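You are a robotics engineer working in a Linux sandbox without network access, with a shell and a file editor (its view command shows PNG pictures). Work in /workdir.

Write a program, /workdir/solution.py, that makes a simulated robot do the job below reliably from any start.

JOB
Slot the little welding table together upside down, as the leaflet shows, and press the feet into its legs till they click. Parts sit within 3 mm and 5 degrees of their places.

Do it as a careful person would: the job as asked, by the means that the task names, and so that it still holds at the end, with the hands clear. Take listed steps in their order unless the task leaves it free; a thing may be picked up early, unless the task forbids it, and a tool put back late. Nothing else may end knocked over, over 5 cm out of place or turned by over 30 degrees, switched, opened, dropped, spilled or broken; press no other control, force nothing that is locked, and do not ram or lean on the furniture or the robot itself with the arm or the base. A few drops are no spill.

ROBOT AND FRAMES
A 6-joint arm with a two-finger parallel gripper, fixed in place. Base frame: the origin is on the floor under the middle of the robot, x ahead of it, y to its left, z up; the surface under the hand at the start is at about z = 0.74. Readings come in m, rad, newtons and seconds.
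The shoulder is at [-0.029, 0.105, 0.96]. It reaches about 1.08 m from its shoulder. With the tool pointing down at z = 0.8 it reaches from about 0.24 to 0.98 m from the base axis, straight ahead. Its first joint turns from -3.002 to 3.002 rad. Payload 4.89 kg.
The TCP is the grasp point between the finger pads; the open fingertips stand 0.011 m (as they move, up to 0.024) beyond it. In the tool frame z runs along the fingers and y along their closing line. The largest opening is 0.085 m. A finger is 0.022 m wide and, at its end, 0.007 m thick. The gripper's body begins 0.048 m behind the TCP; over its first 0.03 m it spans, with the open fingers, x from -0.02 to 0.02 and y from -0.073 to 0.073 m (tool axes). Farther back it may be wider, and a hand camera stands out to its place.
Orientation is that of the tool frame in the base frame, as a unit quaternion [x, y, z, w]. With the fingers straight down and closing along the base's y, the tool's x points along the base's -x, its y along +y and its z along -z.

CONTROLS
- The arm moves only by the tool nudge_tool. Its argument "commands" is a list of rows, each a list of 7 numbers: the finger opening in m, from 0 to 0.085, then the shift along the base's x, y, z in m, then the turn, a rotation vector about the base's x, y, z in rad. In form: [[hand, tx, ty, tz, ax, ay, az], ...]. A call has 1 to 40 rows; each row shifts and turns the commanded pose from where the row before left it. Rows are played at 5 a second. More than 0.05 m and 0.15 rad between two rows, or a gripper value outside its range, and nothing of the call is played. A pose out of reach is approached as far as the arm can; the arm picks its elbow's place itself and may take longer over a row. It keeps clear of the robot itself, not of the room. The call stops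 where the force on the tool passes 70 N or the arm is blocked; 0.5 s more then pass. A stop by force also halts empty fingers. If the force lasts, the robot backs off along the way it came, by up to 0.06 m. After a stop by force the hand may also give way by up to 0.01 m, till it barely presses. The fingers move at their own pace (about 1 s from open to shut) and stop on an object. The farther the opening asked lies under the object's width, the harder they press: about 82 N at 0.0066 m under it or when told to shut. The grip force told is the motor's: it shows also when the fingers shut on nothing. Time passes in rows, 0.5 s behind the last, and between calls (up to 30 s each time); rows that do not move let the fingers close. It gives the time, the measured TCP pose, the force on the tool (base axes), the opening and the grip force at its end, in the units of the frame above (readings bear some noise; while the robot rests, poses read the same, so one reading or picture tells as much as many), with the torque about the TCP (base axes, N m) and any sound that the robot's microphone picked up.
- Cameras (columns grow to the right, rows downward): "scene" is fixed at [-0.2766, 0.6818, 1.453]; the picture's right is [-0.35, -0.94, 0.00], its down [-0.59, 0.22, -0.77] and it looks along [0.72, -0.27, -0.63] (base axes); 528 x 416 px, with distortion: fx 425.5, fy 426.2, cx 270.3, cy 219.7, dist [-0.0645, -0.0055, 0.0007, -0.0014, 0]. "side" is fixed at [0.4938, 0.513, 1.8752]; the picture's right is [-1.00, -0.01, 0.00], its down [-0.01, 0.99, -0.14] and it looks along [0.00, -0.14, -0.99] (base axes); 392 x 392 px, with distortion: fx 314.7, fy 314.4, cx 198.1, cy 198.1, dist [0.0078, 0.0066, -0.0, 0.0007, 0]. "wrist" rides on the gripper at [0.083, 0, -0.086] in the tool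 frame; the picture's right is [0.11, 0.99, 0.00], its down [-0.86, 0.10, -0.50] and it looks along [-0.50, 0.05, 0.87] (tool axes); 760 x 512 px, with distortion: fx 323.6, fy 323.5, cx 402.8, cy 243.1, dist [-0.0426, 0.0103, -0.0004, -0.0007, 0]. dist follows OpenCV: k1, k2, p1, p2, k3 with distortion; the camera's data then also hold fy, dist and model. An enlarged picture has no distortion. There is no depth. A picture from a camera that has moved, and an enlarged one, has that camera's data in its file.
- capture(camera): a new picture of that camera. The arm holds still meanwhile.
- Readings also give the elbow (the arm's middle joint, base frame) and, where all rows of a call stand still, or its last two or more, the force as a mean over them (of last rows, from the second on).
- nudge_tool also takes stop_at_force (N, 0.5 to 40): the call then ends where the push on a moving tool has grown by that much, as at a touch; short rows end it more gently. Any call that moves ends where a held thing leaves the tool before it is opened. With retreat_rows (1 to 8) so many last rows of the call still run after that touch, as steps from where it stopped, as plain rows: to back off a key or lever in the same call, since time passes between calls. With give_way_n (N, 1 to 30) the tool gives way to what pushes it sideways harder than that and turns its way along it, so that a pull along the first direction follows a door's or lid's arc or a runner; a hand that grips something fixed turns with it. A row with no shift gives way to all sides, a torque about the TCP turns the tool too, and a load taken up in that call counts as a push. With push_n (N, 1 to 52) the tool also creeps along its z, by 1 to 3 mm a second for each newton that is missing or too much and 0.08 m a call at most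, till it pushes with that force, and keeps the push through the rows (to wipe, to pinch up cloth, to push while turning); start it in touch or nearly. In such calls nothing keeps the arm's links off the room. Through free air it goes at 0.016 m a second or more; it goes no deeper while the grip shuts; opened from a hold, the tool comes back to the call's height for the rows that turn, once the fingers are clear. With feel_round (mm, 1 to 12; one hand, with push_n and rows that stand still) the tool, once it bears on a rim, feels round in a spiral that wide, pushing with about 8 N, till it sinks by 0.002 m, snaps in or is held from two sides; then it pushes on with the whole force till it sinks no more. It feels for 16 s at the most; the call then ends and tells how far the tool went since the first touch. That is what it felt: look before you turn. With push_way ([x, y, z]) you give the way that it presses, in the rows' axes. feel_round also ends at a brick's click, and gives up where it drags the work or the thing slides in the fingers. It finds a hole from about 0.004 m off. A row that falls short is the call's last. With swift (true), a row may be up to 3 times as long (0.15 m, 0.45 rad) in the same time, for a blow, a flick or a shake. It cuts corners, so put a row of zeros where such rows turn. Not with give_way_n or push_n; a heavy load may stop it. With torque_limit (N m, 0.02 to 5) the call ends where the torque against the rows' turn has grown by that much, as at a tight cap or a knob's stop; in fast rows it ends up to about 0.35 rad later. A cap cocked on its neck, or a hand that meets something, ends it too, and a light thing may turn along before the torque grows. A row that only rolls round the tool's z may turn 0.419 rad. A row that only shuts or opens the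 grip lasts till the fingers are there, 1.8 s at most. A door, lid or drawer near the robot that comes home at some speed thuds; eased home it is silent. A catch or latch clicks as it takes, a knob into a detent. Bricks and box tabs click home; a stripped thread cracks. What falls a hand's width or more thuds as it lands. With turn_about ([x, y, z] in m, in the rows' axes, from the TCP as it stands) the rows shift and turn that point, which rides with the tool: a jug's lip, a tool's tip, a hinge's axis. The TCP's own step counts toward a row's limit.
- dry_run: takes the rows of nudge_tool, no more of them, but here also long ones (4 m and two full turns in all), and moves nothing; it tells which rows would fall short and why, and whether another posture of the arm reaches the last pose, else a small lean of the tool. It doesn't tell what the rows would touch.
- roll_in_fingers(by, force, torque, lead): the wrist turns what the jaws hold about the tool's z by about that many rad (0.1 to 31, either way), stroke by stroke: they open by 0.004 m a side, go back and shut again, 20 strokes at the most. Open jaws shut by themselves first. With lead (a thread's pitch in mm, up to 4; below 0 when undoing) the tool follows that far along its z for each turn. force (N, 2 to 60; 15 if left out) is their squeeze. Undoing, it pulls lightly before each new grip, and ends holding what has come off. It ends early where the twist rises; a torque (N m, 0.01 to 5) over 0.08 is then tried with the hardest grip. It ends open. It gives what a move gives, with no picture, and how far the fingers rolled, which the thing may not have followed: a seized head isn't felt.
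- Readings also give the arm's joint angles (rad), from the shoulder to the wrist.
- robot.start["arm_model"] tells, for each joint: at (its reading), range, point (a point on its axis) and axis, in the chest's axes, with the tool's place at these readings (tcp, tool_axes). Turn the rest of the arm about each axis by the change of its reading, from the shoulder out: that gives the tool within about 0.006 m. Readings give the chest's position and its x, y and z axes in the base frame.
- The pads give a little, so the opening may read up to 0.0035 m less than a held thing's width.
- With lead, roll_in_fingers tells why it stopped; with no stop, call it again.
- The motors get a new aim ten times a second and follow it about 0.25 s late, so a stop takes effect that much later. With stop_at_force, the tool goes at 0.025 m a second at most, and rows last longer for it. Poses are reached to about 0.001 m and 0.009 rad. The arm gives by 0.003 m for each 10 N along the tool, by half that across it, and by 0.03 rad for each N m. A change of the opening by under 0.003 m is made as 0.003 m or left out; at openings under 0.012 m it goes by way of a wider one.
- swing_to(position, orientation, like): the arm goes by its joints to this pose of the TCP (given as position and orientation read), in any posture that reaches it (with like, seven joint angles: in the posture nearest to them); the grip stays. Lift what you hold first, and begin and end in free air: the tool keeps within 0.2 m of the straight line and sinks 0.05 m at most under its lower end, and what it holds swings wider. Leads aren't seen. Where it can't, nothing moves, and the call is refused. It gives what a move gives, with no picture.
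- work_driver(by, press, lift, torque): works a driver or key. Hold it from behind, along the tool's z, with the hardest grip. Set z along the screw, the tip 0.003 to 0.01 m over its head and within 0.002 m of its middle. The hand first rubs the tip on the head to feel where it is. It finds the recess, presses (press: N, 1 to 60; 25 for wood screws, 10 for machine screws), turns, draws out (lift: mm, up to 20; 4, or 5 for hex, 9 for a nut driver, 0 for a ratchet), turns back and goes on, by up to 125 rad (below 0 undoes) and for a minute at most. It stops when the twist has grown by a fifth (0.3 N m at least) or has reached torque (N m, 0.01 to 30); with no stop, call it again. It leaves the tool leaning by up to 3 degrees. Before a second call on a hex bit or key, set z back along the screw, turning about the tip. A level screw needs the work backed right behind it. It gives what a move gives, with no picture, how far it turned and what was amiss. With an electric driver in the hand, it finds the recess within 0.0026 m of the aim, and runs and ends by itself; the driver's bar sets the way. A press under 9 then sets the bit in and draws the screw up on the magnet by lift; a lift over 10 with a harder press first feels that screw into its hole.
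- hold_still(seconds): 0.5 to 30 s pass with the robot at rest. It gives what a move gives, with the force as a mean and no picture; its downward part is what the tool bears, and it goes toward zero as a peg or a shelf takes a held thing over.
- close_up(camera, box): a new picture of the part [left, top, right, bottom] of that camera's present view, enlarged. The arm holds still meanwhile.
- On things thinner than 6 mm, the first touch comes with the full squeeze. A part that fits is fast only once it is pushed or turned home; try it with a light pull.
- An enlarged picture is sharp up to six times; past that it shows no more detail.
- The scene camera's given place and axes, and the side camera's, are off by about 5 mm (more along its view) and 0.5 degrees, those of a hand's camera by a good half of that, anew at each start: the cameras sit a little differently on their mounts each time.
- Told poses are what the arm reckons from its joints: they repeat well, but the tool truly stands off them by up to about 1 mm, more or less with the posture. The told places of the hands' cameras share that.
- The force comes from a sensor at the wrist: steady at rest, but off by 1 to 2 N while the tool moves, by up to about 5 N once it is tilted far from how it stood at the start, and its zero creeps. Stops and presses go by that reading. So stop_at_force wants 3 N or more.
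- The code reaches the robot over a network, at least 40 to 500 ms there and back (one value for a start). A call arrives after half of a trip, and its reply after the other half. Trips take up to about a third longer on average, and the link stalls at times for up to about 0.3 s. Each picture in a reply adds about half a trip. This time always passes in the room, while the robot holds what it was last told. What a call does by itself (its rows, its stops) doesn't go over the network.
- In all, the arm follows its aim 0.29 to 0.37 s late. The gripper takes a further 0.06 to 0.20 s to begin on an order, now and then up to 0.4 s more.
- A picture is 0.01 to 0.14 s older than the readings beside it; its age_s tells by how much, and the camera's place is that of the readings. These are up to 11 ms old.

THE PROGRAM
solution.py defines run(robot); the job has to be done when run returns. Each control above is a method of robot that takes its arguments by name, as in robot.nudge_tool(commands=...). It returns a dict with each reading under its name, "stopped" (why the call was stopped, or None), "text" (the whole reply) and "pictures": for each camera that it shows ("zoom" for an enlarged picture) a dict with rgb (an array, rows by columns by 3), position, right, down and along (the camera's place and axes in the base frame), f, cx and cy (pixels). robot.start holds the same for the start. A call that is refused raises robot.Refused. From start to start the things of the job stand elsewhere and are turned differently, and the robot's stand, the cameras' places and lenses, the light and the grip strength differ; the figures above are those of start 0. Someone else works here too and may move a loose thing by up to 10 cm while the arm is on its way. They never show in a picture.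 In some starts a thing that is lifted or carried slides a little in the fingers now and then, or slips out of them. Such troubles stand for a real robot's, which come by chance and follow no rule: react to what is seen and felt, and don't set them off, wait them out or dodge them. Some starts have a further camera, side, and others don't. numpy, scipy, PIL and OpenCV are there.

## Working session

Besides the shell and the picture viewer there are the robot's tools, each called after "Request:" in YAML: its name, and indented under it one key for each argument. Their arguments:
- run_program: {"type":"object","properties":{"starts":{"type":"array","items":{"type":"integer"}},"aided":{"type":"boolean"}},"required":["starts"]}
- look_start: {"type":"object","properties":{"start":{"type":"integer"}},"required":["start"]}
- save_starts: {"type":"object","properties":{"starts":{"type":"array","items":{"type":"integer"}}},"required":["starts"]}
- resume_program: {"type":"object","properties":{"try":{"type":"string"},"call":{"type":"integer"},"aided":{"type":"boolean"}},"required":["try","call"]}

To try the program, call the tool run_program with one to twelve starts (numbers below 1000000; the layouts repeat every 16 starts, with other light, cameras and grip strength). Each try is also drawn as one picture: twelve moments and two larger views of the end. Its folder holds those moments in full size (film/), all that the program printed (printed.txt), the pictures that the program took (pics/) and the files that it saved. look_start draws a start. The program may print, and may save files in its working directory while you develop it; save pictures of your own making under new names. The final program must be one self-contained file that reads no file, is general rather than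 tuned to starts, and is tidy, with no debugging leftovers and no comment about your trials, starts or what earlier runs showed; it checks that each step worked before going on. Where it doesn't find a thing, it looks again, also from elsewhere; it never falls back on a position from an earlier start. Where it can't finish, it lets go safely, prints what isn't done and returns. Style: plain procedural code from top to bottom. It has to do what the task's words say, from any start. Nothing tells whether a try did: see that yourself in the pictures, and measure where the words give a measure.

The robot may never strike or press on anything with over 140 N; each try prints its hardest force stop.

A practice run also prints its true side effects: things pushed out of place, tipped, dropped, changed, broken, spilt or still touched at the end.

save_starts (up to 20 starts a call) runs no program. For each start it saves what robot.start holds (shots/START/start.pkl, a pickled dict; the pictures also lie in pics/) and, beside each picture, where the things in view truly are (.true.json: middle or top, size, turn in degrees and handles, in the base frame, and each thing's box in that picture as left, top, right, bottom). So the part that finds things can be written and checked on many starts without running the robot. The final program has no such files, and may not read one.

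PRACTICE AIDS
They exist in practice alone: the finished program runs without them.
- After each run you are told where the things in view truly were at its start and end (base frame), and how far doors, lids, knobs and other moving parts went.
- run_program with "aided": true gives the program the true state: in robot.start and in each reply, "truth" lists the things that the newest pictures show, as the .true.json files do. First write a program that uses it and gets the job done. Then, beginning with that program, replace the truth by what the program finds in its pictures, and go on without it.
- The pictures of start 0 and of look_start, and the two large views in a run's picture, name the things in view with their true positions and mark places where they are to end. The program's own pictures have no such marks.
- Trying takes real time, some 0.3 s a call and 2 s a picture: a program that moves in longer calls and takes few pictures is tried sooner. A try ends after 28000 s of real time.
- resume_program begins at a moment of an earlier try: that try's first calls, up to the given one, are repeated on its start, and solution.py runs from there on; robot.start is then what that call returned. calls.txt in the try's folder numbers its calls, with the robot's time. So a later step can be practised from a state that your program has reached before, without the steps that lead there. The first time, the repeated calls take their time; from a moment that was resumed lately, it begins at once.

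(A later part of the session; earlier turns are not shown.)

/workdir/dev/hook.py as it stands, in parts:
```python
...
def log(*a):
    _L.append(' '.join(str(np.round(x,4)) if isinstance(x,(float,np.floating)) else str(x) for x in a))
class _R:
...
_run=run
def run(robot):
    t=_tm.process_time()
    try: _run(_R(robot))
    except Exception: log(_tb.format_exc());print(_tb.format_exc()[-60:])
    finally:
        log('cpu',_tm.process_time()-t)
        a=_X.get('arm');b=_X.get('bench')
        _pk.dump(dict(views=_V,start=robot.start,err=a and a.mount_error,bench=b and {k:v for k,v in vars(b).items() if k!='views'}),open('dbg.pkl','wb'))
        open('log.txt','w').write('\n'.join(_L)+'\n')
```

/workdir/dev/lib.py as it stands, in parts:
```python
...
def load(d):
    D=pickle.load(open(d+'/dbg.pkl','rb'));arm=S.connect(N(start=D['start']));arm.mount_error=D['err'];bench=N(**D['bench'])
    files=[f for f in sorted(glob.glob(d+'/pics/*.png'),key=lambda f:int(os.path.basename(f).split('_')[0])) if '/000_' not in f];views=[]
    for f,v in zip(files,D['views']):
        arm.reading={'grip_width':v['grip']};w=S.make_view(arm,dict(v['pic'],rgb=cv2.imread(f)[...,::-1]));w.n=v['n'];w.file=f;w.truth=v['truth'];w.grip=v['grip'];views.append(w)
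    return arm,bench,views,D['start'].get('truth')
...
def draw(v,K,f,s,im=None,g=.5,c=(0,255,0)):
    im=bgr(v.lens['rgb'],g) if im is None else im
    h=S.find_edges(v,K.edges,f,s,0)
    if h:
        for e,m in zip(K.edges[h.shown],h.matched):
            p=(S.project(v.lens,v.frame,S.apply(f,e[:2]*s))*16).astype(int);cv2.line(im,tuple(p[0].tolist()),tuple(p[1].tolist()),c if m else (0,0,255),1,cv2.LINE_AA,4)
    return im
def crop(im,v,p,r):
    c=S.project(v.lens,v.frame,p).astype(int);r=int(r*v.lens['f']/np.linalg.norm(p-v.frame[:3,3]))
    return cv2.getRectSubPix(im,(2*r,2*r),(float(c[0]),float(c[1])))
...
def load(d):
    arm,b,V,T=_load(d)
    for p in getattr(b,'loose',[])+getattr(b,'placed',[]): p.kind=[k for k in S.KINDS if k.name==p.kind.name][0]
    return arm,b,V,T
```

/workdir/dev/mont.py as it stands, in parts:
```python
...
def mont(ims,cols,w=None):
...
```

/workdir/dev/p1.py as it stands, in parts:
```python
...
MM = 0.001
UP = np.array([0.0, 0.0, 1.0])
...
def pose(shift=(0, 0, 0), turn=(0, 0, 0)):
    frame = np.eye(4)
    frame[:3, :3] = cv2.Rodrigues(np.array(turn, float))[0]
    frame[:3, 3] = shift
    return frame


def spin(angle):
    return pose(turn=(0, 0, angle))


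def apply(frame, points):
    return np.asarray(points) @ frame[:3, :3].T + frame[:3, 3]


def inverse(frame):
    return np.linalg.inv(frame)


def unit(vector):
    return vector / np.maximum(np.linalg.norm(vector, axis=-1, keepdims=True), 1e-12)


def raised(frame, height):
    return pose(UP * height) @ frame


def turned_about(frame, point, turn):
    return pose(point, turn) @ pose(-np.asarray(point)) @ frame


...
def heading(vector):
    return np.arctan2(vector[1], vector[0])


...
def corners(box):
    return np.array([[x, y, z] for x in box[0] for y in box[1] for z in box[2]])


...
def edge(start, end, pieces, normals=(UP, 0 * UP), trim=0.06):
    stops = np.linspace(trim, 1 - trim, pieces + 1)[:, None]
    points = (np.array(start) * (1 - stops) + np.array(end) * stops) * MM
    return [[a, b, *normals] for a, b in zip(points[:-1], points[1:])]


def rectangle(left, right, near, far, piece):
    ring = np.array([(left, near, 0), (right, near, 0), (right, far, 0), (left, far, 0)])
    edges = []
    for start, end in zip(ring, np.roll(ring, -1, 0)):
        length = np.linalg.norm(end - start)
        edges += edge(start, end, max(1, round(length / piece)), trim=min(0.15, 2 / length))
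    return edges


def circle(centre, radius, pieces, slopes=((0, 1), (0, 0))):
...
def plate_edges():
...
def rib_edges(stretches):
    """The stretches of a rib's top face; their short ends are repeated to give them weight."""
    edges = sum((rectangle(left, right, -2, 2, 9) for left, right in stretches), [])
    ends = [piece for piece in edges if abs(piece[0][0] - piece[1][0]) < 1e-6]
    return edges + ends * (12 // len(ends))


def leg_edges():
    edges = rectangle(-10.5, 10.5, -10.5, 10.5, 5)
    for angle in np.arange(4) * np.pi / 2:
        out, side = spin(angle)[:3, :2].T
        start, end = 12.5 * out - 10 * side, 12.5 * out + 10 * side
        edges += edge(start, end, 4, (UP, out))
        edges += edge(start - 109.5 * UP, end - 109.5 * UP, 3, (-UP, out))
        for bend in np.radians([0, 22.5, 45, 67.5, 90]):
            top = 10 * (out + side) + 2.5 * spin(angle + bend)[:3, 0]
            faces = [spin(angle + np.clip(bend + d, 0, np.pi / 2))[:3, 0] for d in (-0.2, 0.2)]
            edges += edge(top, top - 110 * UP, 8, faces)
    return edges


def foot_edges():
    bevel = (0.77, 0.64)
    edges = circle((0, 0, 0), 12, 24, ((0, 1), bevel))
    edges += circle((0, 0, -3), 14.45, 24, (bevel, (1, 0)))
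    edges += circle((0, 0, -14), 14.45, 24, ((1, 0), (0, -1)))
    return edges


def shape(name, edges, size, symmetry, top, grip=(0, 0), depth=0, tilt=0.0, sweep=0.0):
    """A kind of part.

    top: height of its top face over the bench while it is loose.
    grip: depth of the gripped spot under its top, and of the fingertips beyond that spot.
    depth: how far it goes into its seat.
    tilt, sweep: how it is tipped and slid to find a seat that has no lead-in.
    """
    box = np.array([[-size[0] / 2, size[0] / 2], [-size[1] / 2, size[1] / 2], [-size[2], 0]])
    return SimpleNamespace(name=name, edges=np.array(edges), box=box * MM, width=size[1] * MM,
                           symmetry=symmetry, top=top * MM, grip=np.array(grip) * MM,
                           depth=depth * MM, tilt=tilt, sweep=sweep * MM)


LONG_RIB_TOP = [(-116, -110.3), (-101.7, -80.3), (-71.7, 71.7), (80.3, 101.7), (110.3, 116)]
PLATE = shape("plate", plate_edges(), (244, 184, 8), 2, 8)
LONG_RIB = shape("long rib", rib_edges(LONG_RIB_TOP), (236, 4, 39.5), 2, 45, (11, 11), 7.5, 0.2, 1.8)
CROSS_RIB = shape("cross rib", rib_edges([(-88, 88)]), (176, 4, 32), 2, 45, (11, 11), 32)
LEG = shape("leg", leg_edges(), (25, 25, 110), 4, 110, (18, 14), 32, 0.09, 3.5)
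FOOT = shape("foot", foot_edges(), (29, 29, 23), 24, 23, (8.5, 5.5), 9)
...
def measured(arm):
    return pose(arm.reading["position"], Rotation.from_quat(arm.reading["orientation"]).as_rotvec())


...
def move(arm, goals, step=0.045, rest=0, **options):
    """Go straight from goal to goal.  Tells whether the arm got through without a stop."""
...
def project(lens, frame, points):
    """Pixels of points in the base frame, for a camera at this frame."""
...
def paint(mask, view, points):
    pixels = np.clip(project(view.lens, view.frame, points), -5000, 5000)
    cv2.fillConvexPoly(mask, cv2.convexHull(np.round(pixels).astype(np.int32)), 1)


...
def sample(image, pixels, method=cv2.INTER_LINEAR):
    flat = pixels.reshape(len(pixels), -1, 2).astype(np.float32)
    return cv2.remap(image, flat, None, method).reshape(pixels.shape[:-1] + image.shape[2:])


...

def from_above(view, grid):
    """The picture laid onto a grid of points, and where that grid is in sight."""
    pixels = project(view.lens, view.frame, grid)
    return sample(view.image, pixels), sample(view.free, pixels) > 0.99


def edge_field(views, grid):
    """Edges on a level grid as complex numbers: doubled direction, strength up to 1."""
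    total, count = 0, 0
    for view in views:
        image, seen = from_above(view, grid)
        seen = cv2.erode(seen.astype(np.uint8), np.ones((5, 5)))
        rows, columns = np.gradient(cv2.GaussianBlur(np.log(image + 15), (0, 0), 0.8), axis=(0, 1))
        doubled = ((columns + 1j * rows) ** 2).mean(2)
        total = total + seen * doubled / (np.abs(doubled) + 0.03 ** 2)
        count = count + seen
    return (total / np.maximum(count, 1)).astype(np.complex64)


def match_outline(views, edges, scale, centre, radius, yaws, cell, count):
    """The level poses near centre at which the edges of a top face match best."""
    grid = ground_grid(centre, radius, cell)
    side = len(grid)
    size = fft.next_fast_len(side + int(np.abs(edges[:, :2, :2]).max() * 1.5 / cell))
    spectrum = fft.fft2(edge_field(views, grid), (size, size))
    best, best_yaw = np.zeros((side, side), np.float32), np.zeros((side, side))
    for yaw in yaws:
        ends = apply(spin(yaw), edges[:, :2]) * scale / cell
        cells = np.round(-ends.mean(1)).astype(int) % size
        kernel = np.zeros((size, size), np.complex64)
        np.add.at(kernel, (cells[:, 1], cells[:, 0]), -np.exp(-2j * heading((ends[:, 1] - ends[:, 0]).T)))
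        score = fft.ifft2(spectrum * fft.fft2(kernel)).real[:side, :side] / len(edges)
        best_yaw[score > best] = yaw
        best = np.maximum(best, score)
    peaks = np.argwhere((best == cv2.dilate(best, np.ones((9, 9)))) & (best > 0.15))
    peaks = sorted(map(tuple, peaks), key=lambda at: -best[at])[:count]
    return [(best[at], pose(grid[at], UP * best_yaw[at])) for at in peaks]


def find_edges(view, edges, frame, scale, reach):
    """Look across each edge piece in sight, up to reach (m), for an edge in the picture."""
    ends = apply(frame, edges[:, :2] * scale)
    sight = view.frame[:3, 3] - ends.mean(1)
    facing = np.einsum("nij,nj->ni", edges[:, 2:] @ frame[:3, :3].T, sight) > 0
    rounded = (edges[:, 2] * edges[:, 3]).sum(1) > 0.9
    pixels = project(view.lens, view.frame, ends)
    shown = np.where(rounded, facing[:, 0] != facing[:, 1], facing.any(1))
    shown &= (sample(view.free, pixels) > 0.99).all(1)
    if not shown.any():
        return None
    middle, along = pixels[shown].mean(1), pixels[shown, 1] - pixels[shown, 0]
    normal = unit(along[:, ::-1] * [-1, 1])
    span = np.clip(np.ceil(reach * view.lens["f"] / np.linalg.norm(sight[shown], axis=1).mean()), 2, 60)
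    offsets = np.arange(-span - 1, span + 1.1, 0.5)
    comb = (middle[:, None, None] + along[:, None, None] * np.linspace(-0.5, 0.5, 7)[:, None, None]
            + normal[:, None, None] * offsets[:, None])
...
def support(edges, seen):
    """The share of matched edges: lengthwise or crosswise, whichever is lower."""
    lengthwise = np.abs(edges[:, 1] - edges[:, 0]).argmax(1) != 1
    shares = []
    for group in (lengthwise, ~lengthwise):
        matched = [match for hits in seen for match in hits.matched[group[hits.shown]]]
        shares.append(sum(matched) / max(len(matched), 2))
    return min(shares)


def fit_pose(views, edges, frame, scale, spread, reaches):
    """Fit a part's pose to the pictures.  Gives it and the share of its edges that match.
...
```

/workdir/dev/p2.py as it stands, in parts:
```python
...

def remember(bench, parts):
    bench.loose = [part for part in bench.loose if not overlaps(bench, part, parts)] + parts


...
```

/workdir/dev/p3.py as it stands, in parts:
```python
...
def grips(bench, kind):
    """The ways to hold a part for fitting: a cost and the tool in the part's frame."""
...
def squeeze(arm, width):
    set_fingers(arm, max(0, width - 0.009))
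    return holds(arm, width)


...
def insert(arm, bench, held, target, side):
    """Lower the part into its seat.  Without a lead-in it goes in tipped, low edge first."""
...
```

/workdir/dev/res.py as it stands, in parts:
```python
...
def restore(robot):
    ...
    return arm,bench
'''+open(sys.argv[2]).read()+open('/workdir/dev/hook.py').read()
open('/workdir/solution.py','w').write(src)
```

View /tmp/a.png

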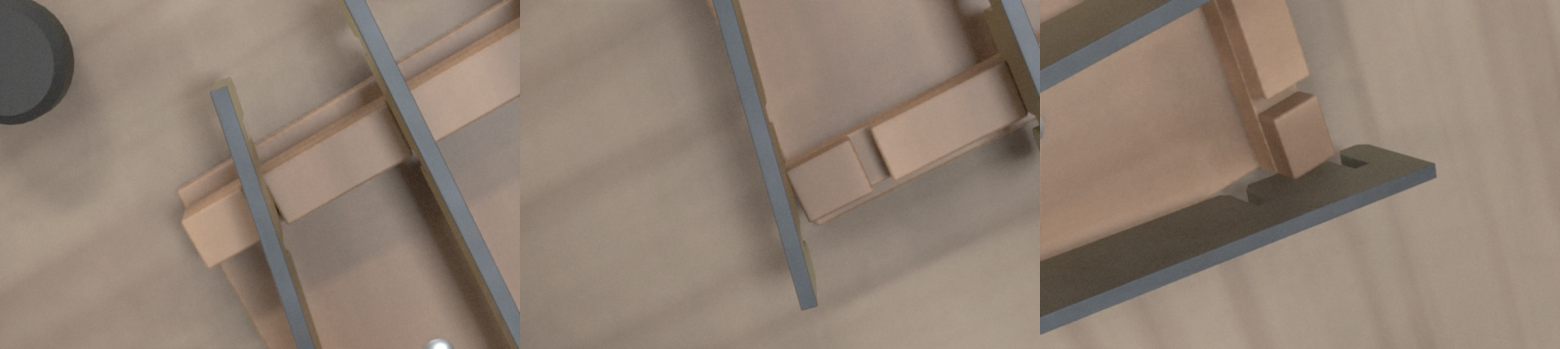

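```bash
cd /workdir && cat > dev/x2.py <<'E'
def run(robot):
    arm,bench=restore(robot)
    g=arm.aim.copy()
    F=pose(np.r_[g[:2,3],.7859],UP*heading(g[:3,0]))
    g2=F@pose((-.07,0,0.004))@inverse(F)@g
    move(arm,[raised(g,.03),raised(g2,.03)]);move(arm,[g2],step=.004,stop_at_force=6);squeeze(arm,.004)
    def rep(n): print(n,((measured(arm)-g2)[:3,3]@F[:3,:3]*1000).round(1),(np.array(arm.reading['ft_force'])@F[:3,:3]).round(),arm.reading['grip_width'])
    for a in np.arange(.04,.33,.04):
        ok=move(arm,[turned_about(g2,apply(F,(.06,0,-.03)),F[:3,1]*a)],step=.002,rest=2);rep(round(a,2))
        if not ok or abs(arm.reading['ft_force'][2])>55: break
    print([t for t in robot.capture(camera='wrist')['truth'] if t['name']=='cross rib'][-1])
E
python3 dev/res.py 011_start14 dev/x2.py
```

```text
(no output)
```

Request:
resume_program:
  try: "011_start14"
  call: 142
  aided: true

```text
start 14: the program ran to its end; ended at 339 s after 13 calls; force stops 0; side effects: ts cross3 is still touched; picture: runs/013_start14/film.png
truly, at the start (base frame, m): long rib middle [0.373, 0.548, 0.767], turned -57.0 degrees; cross rib middle [0.704, 0.14, 0.771], turned -57.0 degrees; table leg middle [0.42, 0.756, 0.796], turned -33.0 degrees; long rib middle [0.406, 0.569, 0.767], turned -57.0 degrees; cross rib middle [0.725, 0.107, 0.771], turned -57.0 degrees; table leg middle [0.594, 0.647, 0.796], turned -37.0 degrees; long rib middle [0.438, 0.59, 0.767], turned -57.0 degrees; cross rib middle [0.741, 0.071, 0.771], turned -57.0 degrees; table leg middle [0.527, 0.613, 0.796], turned -46.0 degrees; long rib middle [0.47, 0.61, 0.767], turned -57.0 degrees; cross rib middle [0.768, 0.031, 0.771], turned -68.0 degrees; table leg middle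 [0.598, 0.593, 0.796], turned -79.0 degrees; rubber foot middle [0.75, 0.258, 0.754], turned -19.0 degrees; rubber foot middle [1.011, 0.164, 0.754], turned -133.0 degrees; rubber foot middle [0.688, -0.05, 0.754], turned -132.0 degrees; rubber foot middle [0.88, -0.034, 0.754], turned -11.0 degrees
truly, at the end (base frame, m): long rib middle [0.579, 0.312, 0.762], turned -97.0 degrees; cross rib middle [0.704, 0.14, 0.771], turned -57.0 degrees; table leg middle [0.42, 0.756, 0.796], turned -33.0 degrees; long rib middle [0.55, 0.315, 0.762], turned -97.0 degrees; cross rib middle [0.725, 0.107, 0.771], turned -57.0 degrees; table leg middle [0.594, 0.647, 0.796], turned -37.0 degrees; long rib middle [0.667, 0.302, 0.762], turned -97.0 degrees; cross rib middle [0.741, 0.071, 0.771], turned -57.0 degrees; table leg middle [0.527, 0.613, 0.796], turned -46.0 degrees; long rib middle [0.696, 0.299, 0.762], turned -97.0 degrees; cross rib middle [0.761, 0.03, 0.787], turned -66.0 degrees; table leg middle [0.598, 0.593, 0.796], turned -79.0 degrees; rubber foot middle [0.75, 0.258, 0.754], turned -19.0 degrees; rubber foot middle [1.011, 0.164, 0.754], turned -133.0 degrees; rubber foot middle [0.688, -0.05, 0.754], turned -132.0 degrees; rubber foot middle [0.88, -0.034, 0.754], turned -11.0 degrees
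0.04 [ 0.6 -0.   0. ] [-8.  0. -9.] 0.0041
0.08 [ 1.8 -0.3  1.6] [-11.   2. -15.] 0.0041
0.12 [ 2.8 -0.4  3.7] [-15.   2. -21.] 0.0041
0.16 [ 4.3 -0.3  6.1] [-19.   4. -29.] 0.0036
0.2 [ 6.  -0.2  8.5] [-22.   3. -31.] 0.0036
0.24 [11.9 -4.6 24.8] [ -2. -10.  -8.] 0.0041
0.28 [14.6 -4.7 30.1] [-3. -8. -7.] 0.0041
0.32 [17.6 -3.8 35.2] [-2. -9. -7.] 0.0041
{'name': 'cross rib', 'centre': [0.761, 0.03, 0.787], 'size': [0.004, 0.169, 0.031], 'yaw': -66.0, 'tilt': 16, 'foot_top_z': [0.749, 0.824]}
```

```bash
cd /workdir
cat > dev/t7.py <<'E'
import sys;sys.path.insert(0,'dev');from lib import *
import re
from multiprocessing import Pool
def job(d):
    arm,b,V,T=load(d);D={v.n:v for v in V};o=[];fresh=False
    for l in open(d+'/log.txt'):
        if l.startswith('  #'): n=int(l.split()[0][1:])
        if l.startswith('PLAN'):
            K={'lon':S.LONG_RIB,'cro':S.CROSS_RIB}.get(l[5:8]);p=[float(x) for x in re.findall(r'-?\d+\.?\d*(?:e[-+]?\d+)?',l)];fresh=True
        if l.startswith('inhand') and K and fresh:
            fresh=False;v=D[n];v.free[4:-4,4:-4]=1
            g=min((g for c,g in S.grips(b,K)),key=lambda g:abs(g[0,2]-p[4])+abs(g[0,3]*1000-p[5])/100);f0=v.tool@S.inverse(g);r=[]
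            for sl in np.arange(-.012,.0121,.003):
                f,m=S.fit_pose([v],K.edges,S.raised(f0,sl),b.scale,np.array([0.004, 0.0006, 0.003, 0.004, 0.01, 0.004]),(0.004, 0.002, 0.001, 0.0005, 0))
                r.append((m,-abs(sl),f))
            m,_,f=max(r,key=lambda x:x[0]);e=S.inverse(f0)@f
            alt=max([x[0] for x in r if abs(x[2][2,3]-f0[2,3])>.004]+[0])
            o.append('%s%.0f/%.0f(%.1f %.1f %.0f)'%(K.name[0],m*100,alt*100,e[0,3]*1000,e[2,3]*1000,e[0,2]*1000))
    return d[-7:]+' '+' '.join(o)
print('\n'.join(Pool(8).map(job,[f'runs/011_start{s}' for s in(4,5,6,8,9,10,13)])))
E
nproc; python3 dev/t7.py
```

```text
2
Still running in the background as job /tmp/bash_jobs.1000/f50419dc871c (pid 3093).
```

```bash
cd /workdir && kill -- -$(cat /tmp/bash_jobs.1000/f50419dc871c/pid); free -g | head -2; sed -i 's/Pool(8).map/map/' dev/t7.py; time timeout 500 python3 dev/t7.py
```

```text
               total        used        free      shared  buff/cache   available
Mem:               3           1           2           0           0           1
_start4 l93/67(1.2 -1.3 -6) l90/67(0.2 -1.7 -8) l90/50(0.7 -2.5 -3) l93/50(1.4 -0.5 4) c91/91(0.8 -8.5 -2) c91/88(0.4 -3.1 -3) c90/88(0.2 1.0 -1) c94/94(1.7 -9.1 -2)
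_start5 l62/50(-0.1 -2.4 5) l71/62(-0.1 -1.9 -2) l75/50(-0.5 -3.5 -2) l88/75(-1.0 -3.4 -0) c88/78(0.9 -0.8 -1) c90/72(-0.4 -2.2 -2) c82/78(0.0 -0.3 3) c78/78(-0.7 -0.1 -1)
_start6 l76/75(0.2 -1.0 6) l78/74(0.2 0.3 3) l80/68(-0.4 -3.2 5) l67/67(-0.1 0.1 -1) c92/82(0.7 -1.0 6) c95/67(0.7 -0.7 2) c90/63(1.0 -0.8 7) c88/82(0.7 -0.5 1)
_start8 l86/60(0.3 -1.5 9) l82/60(0.2 -3.6 7) l82/57(0.3 -3.2 3) l82/71(0.5 -1.1 7) c90/90(0.9 -12.4 -7)
_start9 l90/67(-0.5 -1.8 -20) l89/56(-0.5 -0.9 2) l87/56(0.2 -0.9 -1) l83/80(-1.6 -2.8 8)
start10 l57/57(0.9 -13.5 -5) l57/57(0.5 -5.2 -9) l43/43(1.3 -13.0 -6) l93/60(-0.1 -1.8 9) c98/95(0.6 -2.0 2) c95/95(1.0 -5.4 -5) c92/90(-0.1 -2.8 5) c98/98(-0.2 -6.2 -3)
start13 l57/57(-0.1 -13.7 -4) l57/57(0.3 -11.6 1) l43/43(0.7 -11.4 -6) l66/43(-0.8 1.0 20) c82/82(0.7 -6.3 -2) c82/82(1.0 -6.3 0) c82/82(-0.0 -6.4 -5) c85/85(0.8 -5.8 -7)
real	0m17.240s
user	0m16.686s
sys	0m0.558s
```

```bash
cd /workdir && python3 - <<'E'
import sys;sys.path.insert(0,'dev');from lib import *
ims=[]
for d,n,K in(('4',167,S.CROSS_RIB),('13',204,S.CROSS_RIB),('8',163,S.CROSS_RIB),('8',86,S.LONG_RIB),('5',97,S.LONG_RIB)):
    arm,b,V,T=load('runs/011_start'+d);D={v.n:v for v in V};v=D[n];v.free[4:-4,4:-4]=1
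    g=min(S.grips(b,K),key=lambda x:x[0])[1];f=v.tool@S.inverse(g);print(v.lens['f'],v.lens['cy'],v.image.shape)
    c=int(S.project(v.lens,v.frame,f[:3,3])[0])
    ims+=[bgr(v.lens['rgb'],.5)[:,c-70:c+70],draw(v,K,f,b.scale)[:,c-70:c+70]]
cv2.imwrite('/tmp/a.png',mont(ims,10,170))
E
```

```text
342.6 256.3 (511, 760, 3)
299.8 279.5 (511, 760, 3)
288.0 267.9 (511, 760, 3)
288.0 255.4 (511, 760, 3)
296.7 238.0 (511, 760, 3)
```

View /tmp/a.png

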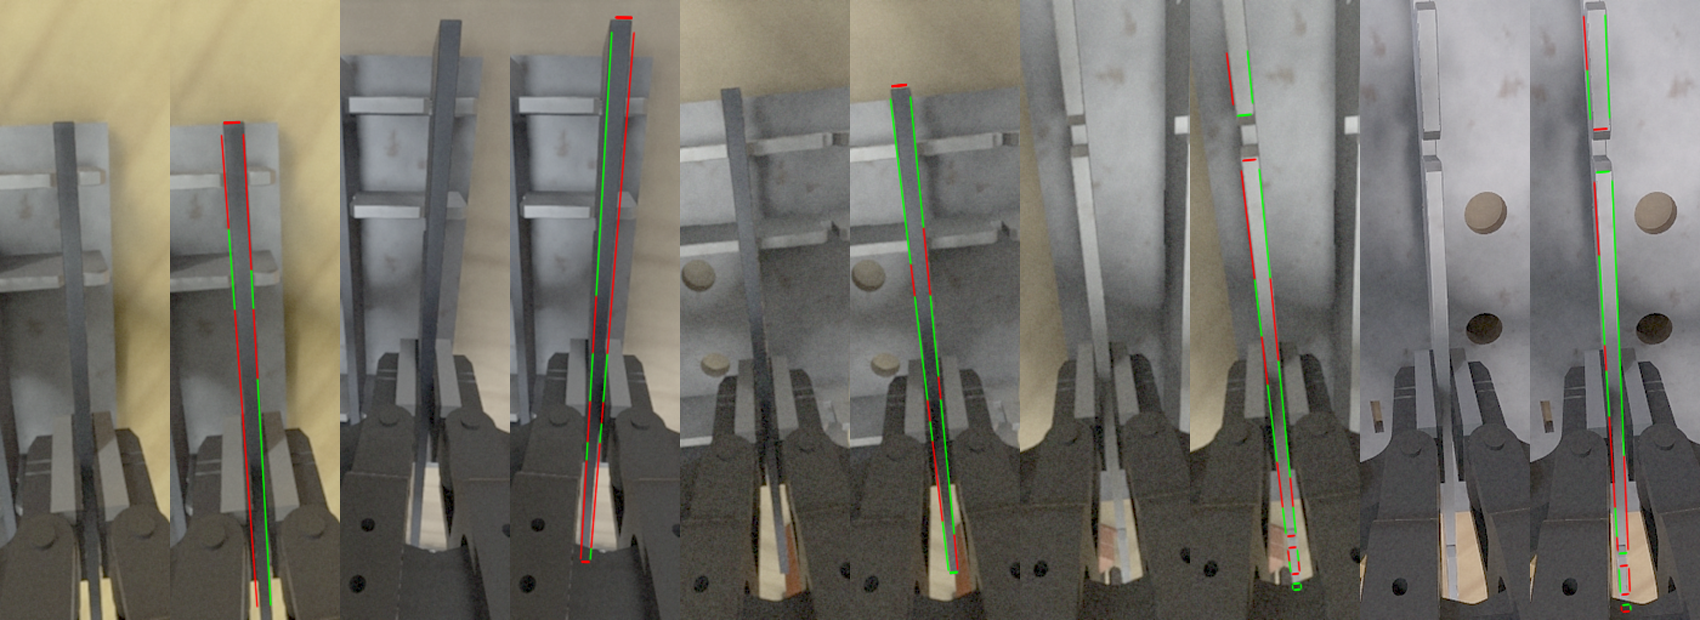

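```bash
cd /workdir && python3 - <<'E'
s=open('dev/p1.py').read()
# shapes
s=s.replace('''def leg_edges():
    edges = rectangle(-10.5, 10.5, -10.5, 10.5, 5)
''','''def notch(x, mouth, inward):
    return [(x - 4.3, mouth), (x - 2.3, mouth + 3 * inward), (x - 2.3, -16),
            (x + 2.3, -16), (x + 2.3, mouth + 3 * inward), (x + 4.3, mouth)]


def rib_body(half):
    """All edges of a rib, from the right half of its profile, taken clockwise."""
    ring = np.insert(np.vstack([half, np.flipud(half) * (-1, 1)]), 1, 0, axis=1)
    edges, across = [], np.array([0, 1.0, 0])
    for start, end in zip(ring, np.roll(ring, -1, 0)):
        length, out = np.linalg.norm(end - start), unit(np.cross(end - start, across))
        for face in (across, -across):
            edges += edge(start + 2 * face, end + 2 * face, round(length / 9), (out, face))
    return edges


def leg_edges():
    edges = rectangle(-10.5, 10.5, -10.5, 10.5, 5)
    edges += [[start - 0.11 * UP, end - 0.11 * UP, -UP, 0 * UP] for start, end, _, _ in edges]
''')
s=s.replace('''((1, 0), (0, -1)))
    return edges
''','''((1, 0), (0, -1)))
    edges += circle((0, 0, -23), 8.8, 16, ((0.3, -0.95), (0, 0)))
    for angle in np.arange(24) * np.pi / 12:
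        rim, faces = 14.45 * spin(angle)[:3, 0], [spin(angle + d)[:3, 0] for d in (-0.131, 0.131)]
        edges += edge(rim - 3 * UP, rim - 14 * UP, 2, faces)
    return edges
''')
s=s.replace("def shape(name, edges, size, symmetry, top, grip=(0, 0), depth=0, tilt=0.0, sweep=0.0):","def shape(name, edges, size, symmetry, top, grip=(0, 0), depth=0, tilt=0.0, sweep=0.0, body=None):")
s=s.replace('''no lead-in.
    """''','''no lead-in.
    body: its edges as seen from any side, where these differ from those seen from above.
    """''')
s=s.replace("sweep=sweep * MM)","sweep=sweep * MM, body=np.array(body or edges))")
a=s.index("PLATE = shape");b=s.index("LEG = shape")
s=s[:a]+'''LONG_RIB_SIDE = notch(76, 0, -1) + notch(106, 0, -1) + [
    (116, 0), (118, -3), (118, -32), (55, -32), (55, -39.5), (35, -39.5), (35, -32)]
CROSS_RIB_SIDE = [(88, 0), (88, -29), (86, -32)] + notch(76, -32, 1)[::-1] + notch(46, -32, 1)[::-1]

PLATE = shape("plate", plate_edges(), (244, 184, 8), 2, 8)
LONG_RIB = shape("long rib", rib_edges(LONG_RIB_TOP), (236, 4, 39.5), 2, 45, (11, 11), 7.5, 0.2, 1.8,
                 body=rib_body(LONG_RIB_SIDE))
CROSS_RIB = shape("cross rib", rib_edges([(-88, 88)]), (176, 4, 32), 2, 45, (11, 11), 32,
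                  body=rib_body(CROSS_RIB_SIDE))
'''+s[b:]
# edge images
a=s.index("def edge_field");b=s.index("def match_outline")
s=s[:a]+'''def edge_image(image, blur):
    """Edges as complex numbers: their doubled direction, and a strength of up to 1."""
    rows, columns = np.gradient(cv2.GaussianBlur(np.log(image + 15), (0, 0), blur), axis=(0, 1))
    doubled = ((columns + 1j * rows) ** 2).mean(2)
    return doubled / (np.abs(doubled) + (0.024 / blur) ** 2)


def edge_field(views, grid):
    """The edges that the views show on a grid of points."""
    total, count = 0, 0
    for view in views:
        image, seen = from_above(view, grid)
        seen = cv2.erode(seen.astype(np.uint8), np.ones((5, 5)))
        total, count = total + seen * edge_image(image, 0.8), count + seen
    return (total / np.maximum(count, 1)).astype(np.complex64)


'''+s[b:]
s=s.replace('''def find_edges(view''','''def in_sight(edges, cameras):
    """Which edge pieces show from these places, given in the part's frame."""
    normals = edges[:, 2:]
    facing = np.tensordot(cameras, normals, (-1, -1)) > (normals * edges[:, :1]).sum(2)
    rounded = (normals[:, 0] * normals[:, 1]).sum(1) > 0.9
    return np.where(rounded, facing[..., 0] != facing[..., 1], facing.any(-1))


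def find_edges(view''')
a=s.index('    facing = np.einsum');b=s.index('    shown &= (sample')
s=s[:a]+'''    pixels = project(view.lens, view.frame, ends)
    shown = in_sight(edges, apply(inverse(frame), view.frame[:3, 3]) / scale)
'''+s[b:]
open('dev/p1.py','w').write(s)
s=open('dev/p2.py').read()
s=s.replace('''def remember(''','''def masked(bench, view):
    """The view with the parts that are already known blotted out."""
    known = np.zeros(view.free.shape, np.uint8)
    for part in bench.loose + bench.placed:
        paint(known, view, apply(part.frame, corners(part.kind.box * bench.scale + (-MM, MM))))
    return SimpleNamespace(**{**vars(view), "free": view.free * (1 - known)})


def best_outline(views, fields, edges, frames):
    """Of many poses, the one whose edges fall best on those of the pictures, and its score."""
    ends = np.einsum("nij,pkj->npki", frames[:, :3, :3], edges[:, :2], optimize=True)
    ends += frames[:, None, None, :3, 3]
    scores = 0
    for view, field in zip(views, fields):
        pixels = project(view.lens, view.frame, ends)
        along = (pixels[:, :, 1] - pixels[:, :, 0]) @ (1, 1j)
        shown = in_sight(edges, (inverse(frames) @ view.frame)[:, :3, 3])
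        agreement = -(sample(field, pixels.mean(2)) @ (1, 1j) * along.conj() / (along + 1e-9)).real
        weight = shown * np.abs(along)
        scores = scores + (agreement * weight).sum(1) / (weight.sum(1) + 1) / len(views)
    return scores.max(), frames[scores.argmax()]


def jittered(frame, spread, random):
    changes = random.normal(size=(250, 6)) * spread * (random.random((250, 6)) < 0.5)
    frames = np.tile(np.eye(4), (251, 1, 1))
    frames[1:, :3, :3], frames[1:, :3, 3] = Rotation.from_rotvec(changes[:, 3:]).as_matrix(), changes[:, :3]
    return frame @ frames


def find_fallen(bench, views, kind, centre, radius):
    """A part that lies anyhow near centre, or None.

    Its outlines in the first view give guesses; the other views tell their height and slope.
    """
    laid = pose(turn=(0, np.pi / 2 * (kind is LEG), 0)) @ pose(-kind.box.mean(1) * bench.scale)
    edges, half = moved_edges(laid, kind.body, bench.scale), np.ptp(kind.box, axis=1).max() / 2
    open_views = [masked(bench, view) for view in views]
    level, guesses = np.r_[centre[:2], bench.height + 0.02], []
    for roll in np.arange(12) * np.pi / 6:
        rolled = moved_edges(pose(turn=(roll, 0, 0)), edges)
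        outline = rolled[in_sight(rolled, 10 * UP) & (np.abs(unit(rolled[:, 1] - rolled[:, 0])[:, 2]) < 0.9)]
        guesses += [(score, frame @ pose(turn=(roll, 0, 0))) for score, frame in match_outline(
            open_views[:1], outline, 1, level, radius, np.arange(0, np.pi, 0.003 / half), 0.0016, 5)]
    fields = [edge_image(view.image, 1.5) * view.free for view in open_views]
    fields = [np.dstack([field.real, field.imag]).astype(np.float32) for field in fields]
    random, parts = np.random.default_rng(0), []
    for _, guess in sorted(guesses, key=lambda guess: -guess[0])[:30]:
        ray, hinge = views[0].frame[:3, 3] - guess[:3, 3], np.cross(UP, guess[:3, 0])
        frames = [pose(ray / ray[2] * rise) @ turned_about(guess, guess[:3, 3], hinge * np.arctan(dip / half))
                  for rise in np.arange(-0.018, 0.045, 0.004) for dip in np.linspace(-0.035, 0.035, 15)]
        score, frame = best_outline(views, fields, edges, np.array(frames))
        for size in (1, 1, 0.5, 0.25):
            spread = size * np.array([0.006, 0.003, 0.003, 0.25, 0.003 / half, 0.003 / half])
            score, frame = best_outline(views, fields, edges, jittered(frame, spread, random))
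        frame, matched = fit_pose(views, edges, frame, 1, 3 * spread, (0.002, 0.001, 0))
        part = SimpleNamespace(kind=kind, frame=frame @ laid, merit=(score + matched) / 2, fallen=True)
        part.dbg = score, matched
        lowest = apply(frame, edges[:, 0])[:, 2].min()
        if lowest > bench.height - 0.004:
            parts.append(part)
    return sorted(parts, key=lambda part: -part.merit)


def remember(''')
open('dev/p2.py','w').write(s)
s=open('dev/p1.py').read()
s=s.replace('''def rectangle(''','''def moved_edges(frame, edges, scale=1.0):
    return np.hstack([apply(frame, edges[:, :2] * scale), edges[:, 2:] @ frame[:3, :3].T])


def rectangle(''')
open('dev/p1.py','w').write(s)
E
cat > dev/t8.py <<'E'
import sys;sys.path.insert(0,'dev');from lib import *
import time
ims=[]
for d,K in(('010_start3',S.CROSS_RIB),('011_start7',S.CROSS_RIB),('011_start12',S.LONG_RIB),('011_start15',S.LONG_RIB)):
    arm,b,V,T=load('runs/'+d) if d[:3]!='010' else (None,)*4
    if arm is None: continue
    V=V[-3:];t=time.time();c=V[0].frame[:3,3]+V[0].tool[:3,:3]@[-.06,0,.35]
    P=S.find_fallen(b,V,K,c,.25);print(d,round(time.time()-t))
    tp=np.array([t['centre'] for t in V[0].truth if K.name in t['name']]);o=[]
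    for p in P:
        e=S.apply(p.frame,K.box.mean(1)*b.scale)-tp;e=np.linalg.norm(e,axis=1).min()*1000
        o.append('%.0f/%.0f e%.0f t%.0f'%(p.dbg[0]*100,p.dbg[1]*100,e,np.degrees(np.arccos(p.frame[2,2]))))
    print(' | '.join(o[:14]))
    ims.append(crop(draw(V[1],N(edges=K.body),P[0].frame,b.scale),V[1],P[0].frame[:3,3],.14))
cv2.imwrite('/tmp/a.png',mont(ims,3,480))
E
timeout 500 python3 dev/t8.py
```

```text
011_start7 5
60/0 e150 t22 | 56/0 e212 t35 | 36/0 e86 t83
011_start12 6
95/0 e1 t90 | 95/0 e1 t90 | 95/0 e1 t90 | 89/0 e1 t90 | 58/0 e23 t107 | 57/0 e23 t106 | 56/0 e24 t177 | 55/0 e8 t90 | 55/0 e8 t90 | 54/0 e1 t90 | 52/0 e39 t90 | 51/0 e15 t90 | 51/0 e15 t90 | 50/0 e43 t90
011_start15 6
81/0 e2 t0 | 77/0 e2 t0 | 73/0 e10 t180 | 71/0 e14 t180 | 69/0 e22 t180 | 69/0 e11 t169 | 65/0 e23 t180 | 65/0 e7 t172 | 65/0 e6 t173 | 62/0 e16 t175 | 55/0 e45 t10 | 52/0 e17 t82 | 44/0 e38 t87 | 43/0 e31 t71
```

View /tmp/a.png

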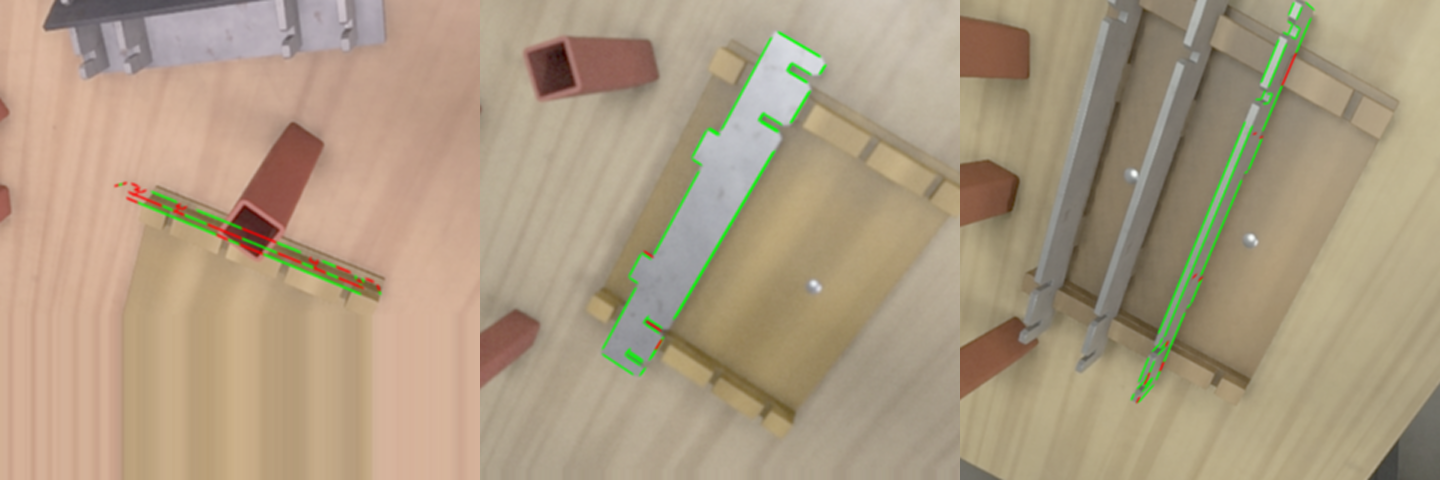

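```bash
cd /workdir && python3 - <<'E'
s=open('dev/p1.py').read()
a=s.index("def from_above");b=s.index("def edge_image")
s=s[:a]+s[b:]
s=s.replace('''        image, seen = from_above(view, grid)
        seen = cv2.erode(seen.astype(np.uint8), np.ones((5, 5)))
        total, count = total + seen * edge_image(image, 0.8), count + seen
''','''        pixels = project(view.lens, view.frame, grid)
        weight = cv2.erode(sample(view.free, pixels, cv2.INTER_NEAREST), np.ones((5, 5)))
        total = total + weight * edge_image(sample(view.image, pixels), 0.8)
        count = count + (weight > 0)
''')
s=s.replace(".argmax(1) != 1",".argmax(1) == 0")
open('dev/p1.py','w').write(s)
s=open('dev/p2.py').read()
s=s.replace("view.free * (1 - known)","view.free * (1 - np.float32(0.4) * known)").replace("known blotted out","known played down")
s=s.replace("0.0016, 5)]","0.0016, 8)]").replace("[:30]:","[:60]:")
open('dev/p2.py','w').write(s)
s=open('dev/t8.py').read()
s=s.replace(" if d[:3]!='010' else (None,)*4","").replace("mont(ims,3,480)","mont(ims[:2],2,480)").replace("o[:14]","o[:9]")
open('dev/t8.py','w').write(s)
s=open('dev/lib.py').read()
s=s.replace("D=pickle.load(open(d+'/dbg.pkl','rb'));","D=pickle.load(open(d+'/dbg.pkl','rb'))\n    if not D['start'].get('pictures'): D['start']=pickle.load(open('/workdir/shots/%s/start.pkl'%d.split('start')[1],'rb'))\n    ")
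open('dev/lib.py','w').write(s)
s=open('dev/hook.py').read()
s=s.replace("try: _run(_R(robot))","robot=_R(robot)\n    try: _run(robot)")
open('dev/hook.py','w').write(s)
E
timeout 500 python3 dev/t8.py
```

```text
010_start3 8
86/70 e4 t8 | 86/70 e4 t8 | 79/69 e4 t172 | 77/69 e3 t8 | 84/57 e4 t8 | 82/35 e10 t8 | 78/33 e9 t8 | 70/38 e12 t170 | 69/38 e18 t172
011_start7 8
67/72 e1 t30 | 67/50 e192 t35 | 60/56 e42 t87 | 54/60 e34 t91 | 68/46 e201 t35 | 67/46 e193 t35 | 59/49 e158 t22 | 64/43 e38 t98 | 61/46 e151 t13
011_start12 10
95/95 e1 t90 | 95/95 e1 t90 | 95/95 e1 t90 | 89/95 e1 t90 | 82/95 e1 t90 | 55/32 e8 t90 | 55/32 e8 t90 | 54/32 e8 t90 | 52/32 e8 t90
011_start15 10
81/81 e2 t0 | 72/53 e9 t5 | 64/51 e14 t170 | 67/42 e10 t171 | 73/35 e10 t180 | 62/45 e7 t173 | 63/35 e34 t11 | 65/32 e20 t180 | 69/24 e22 t180
```

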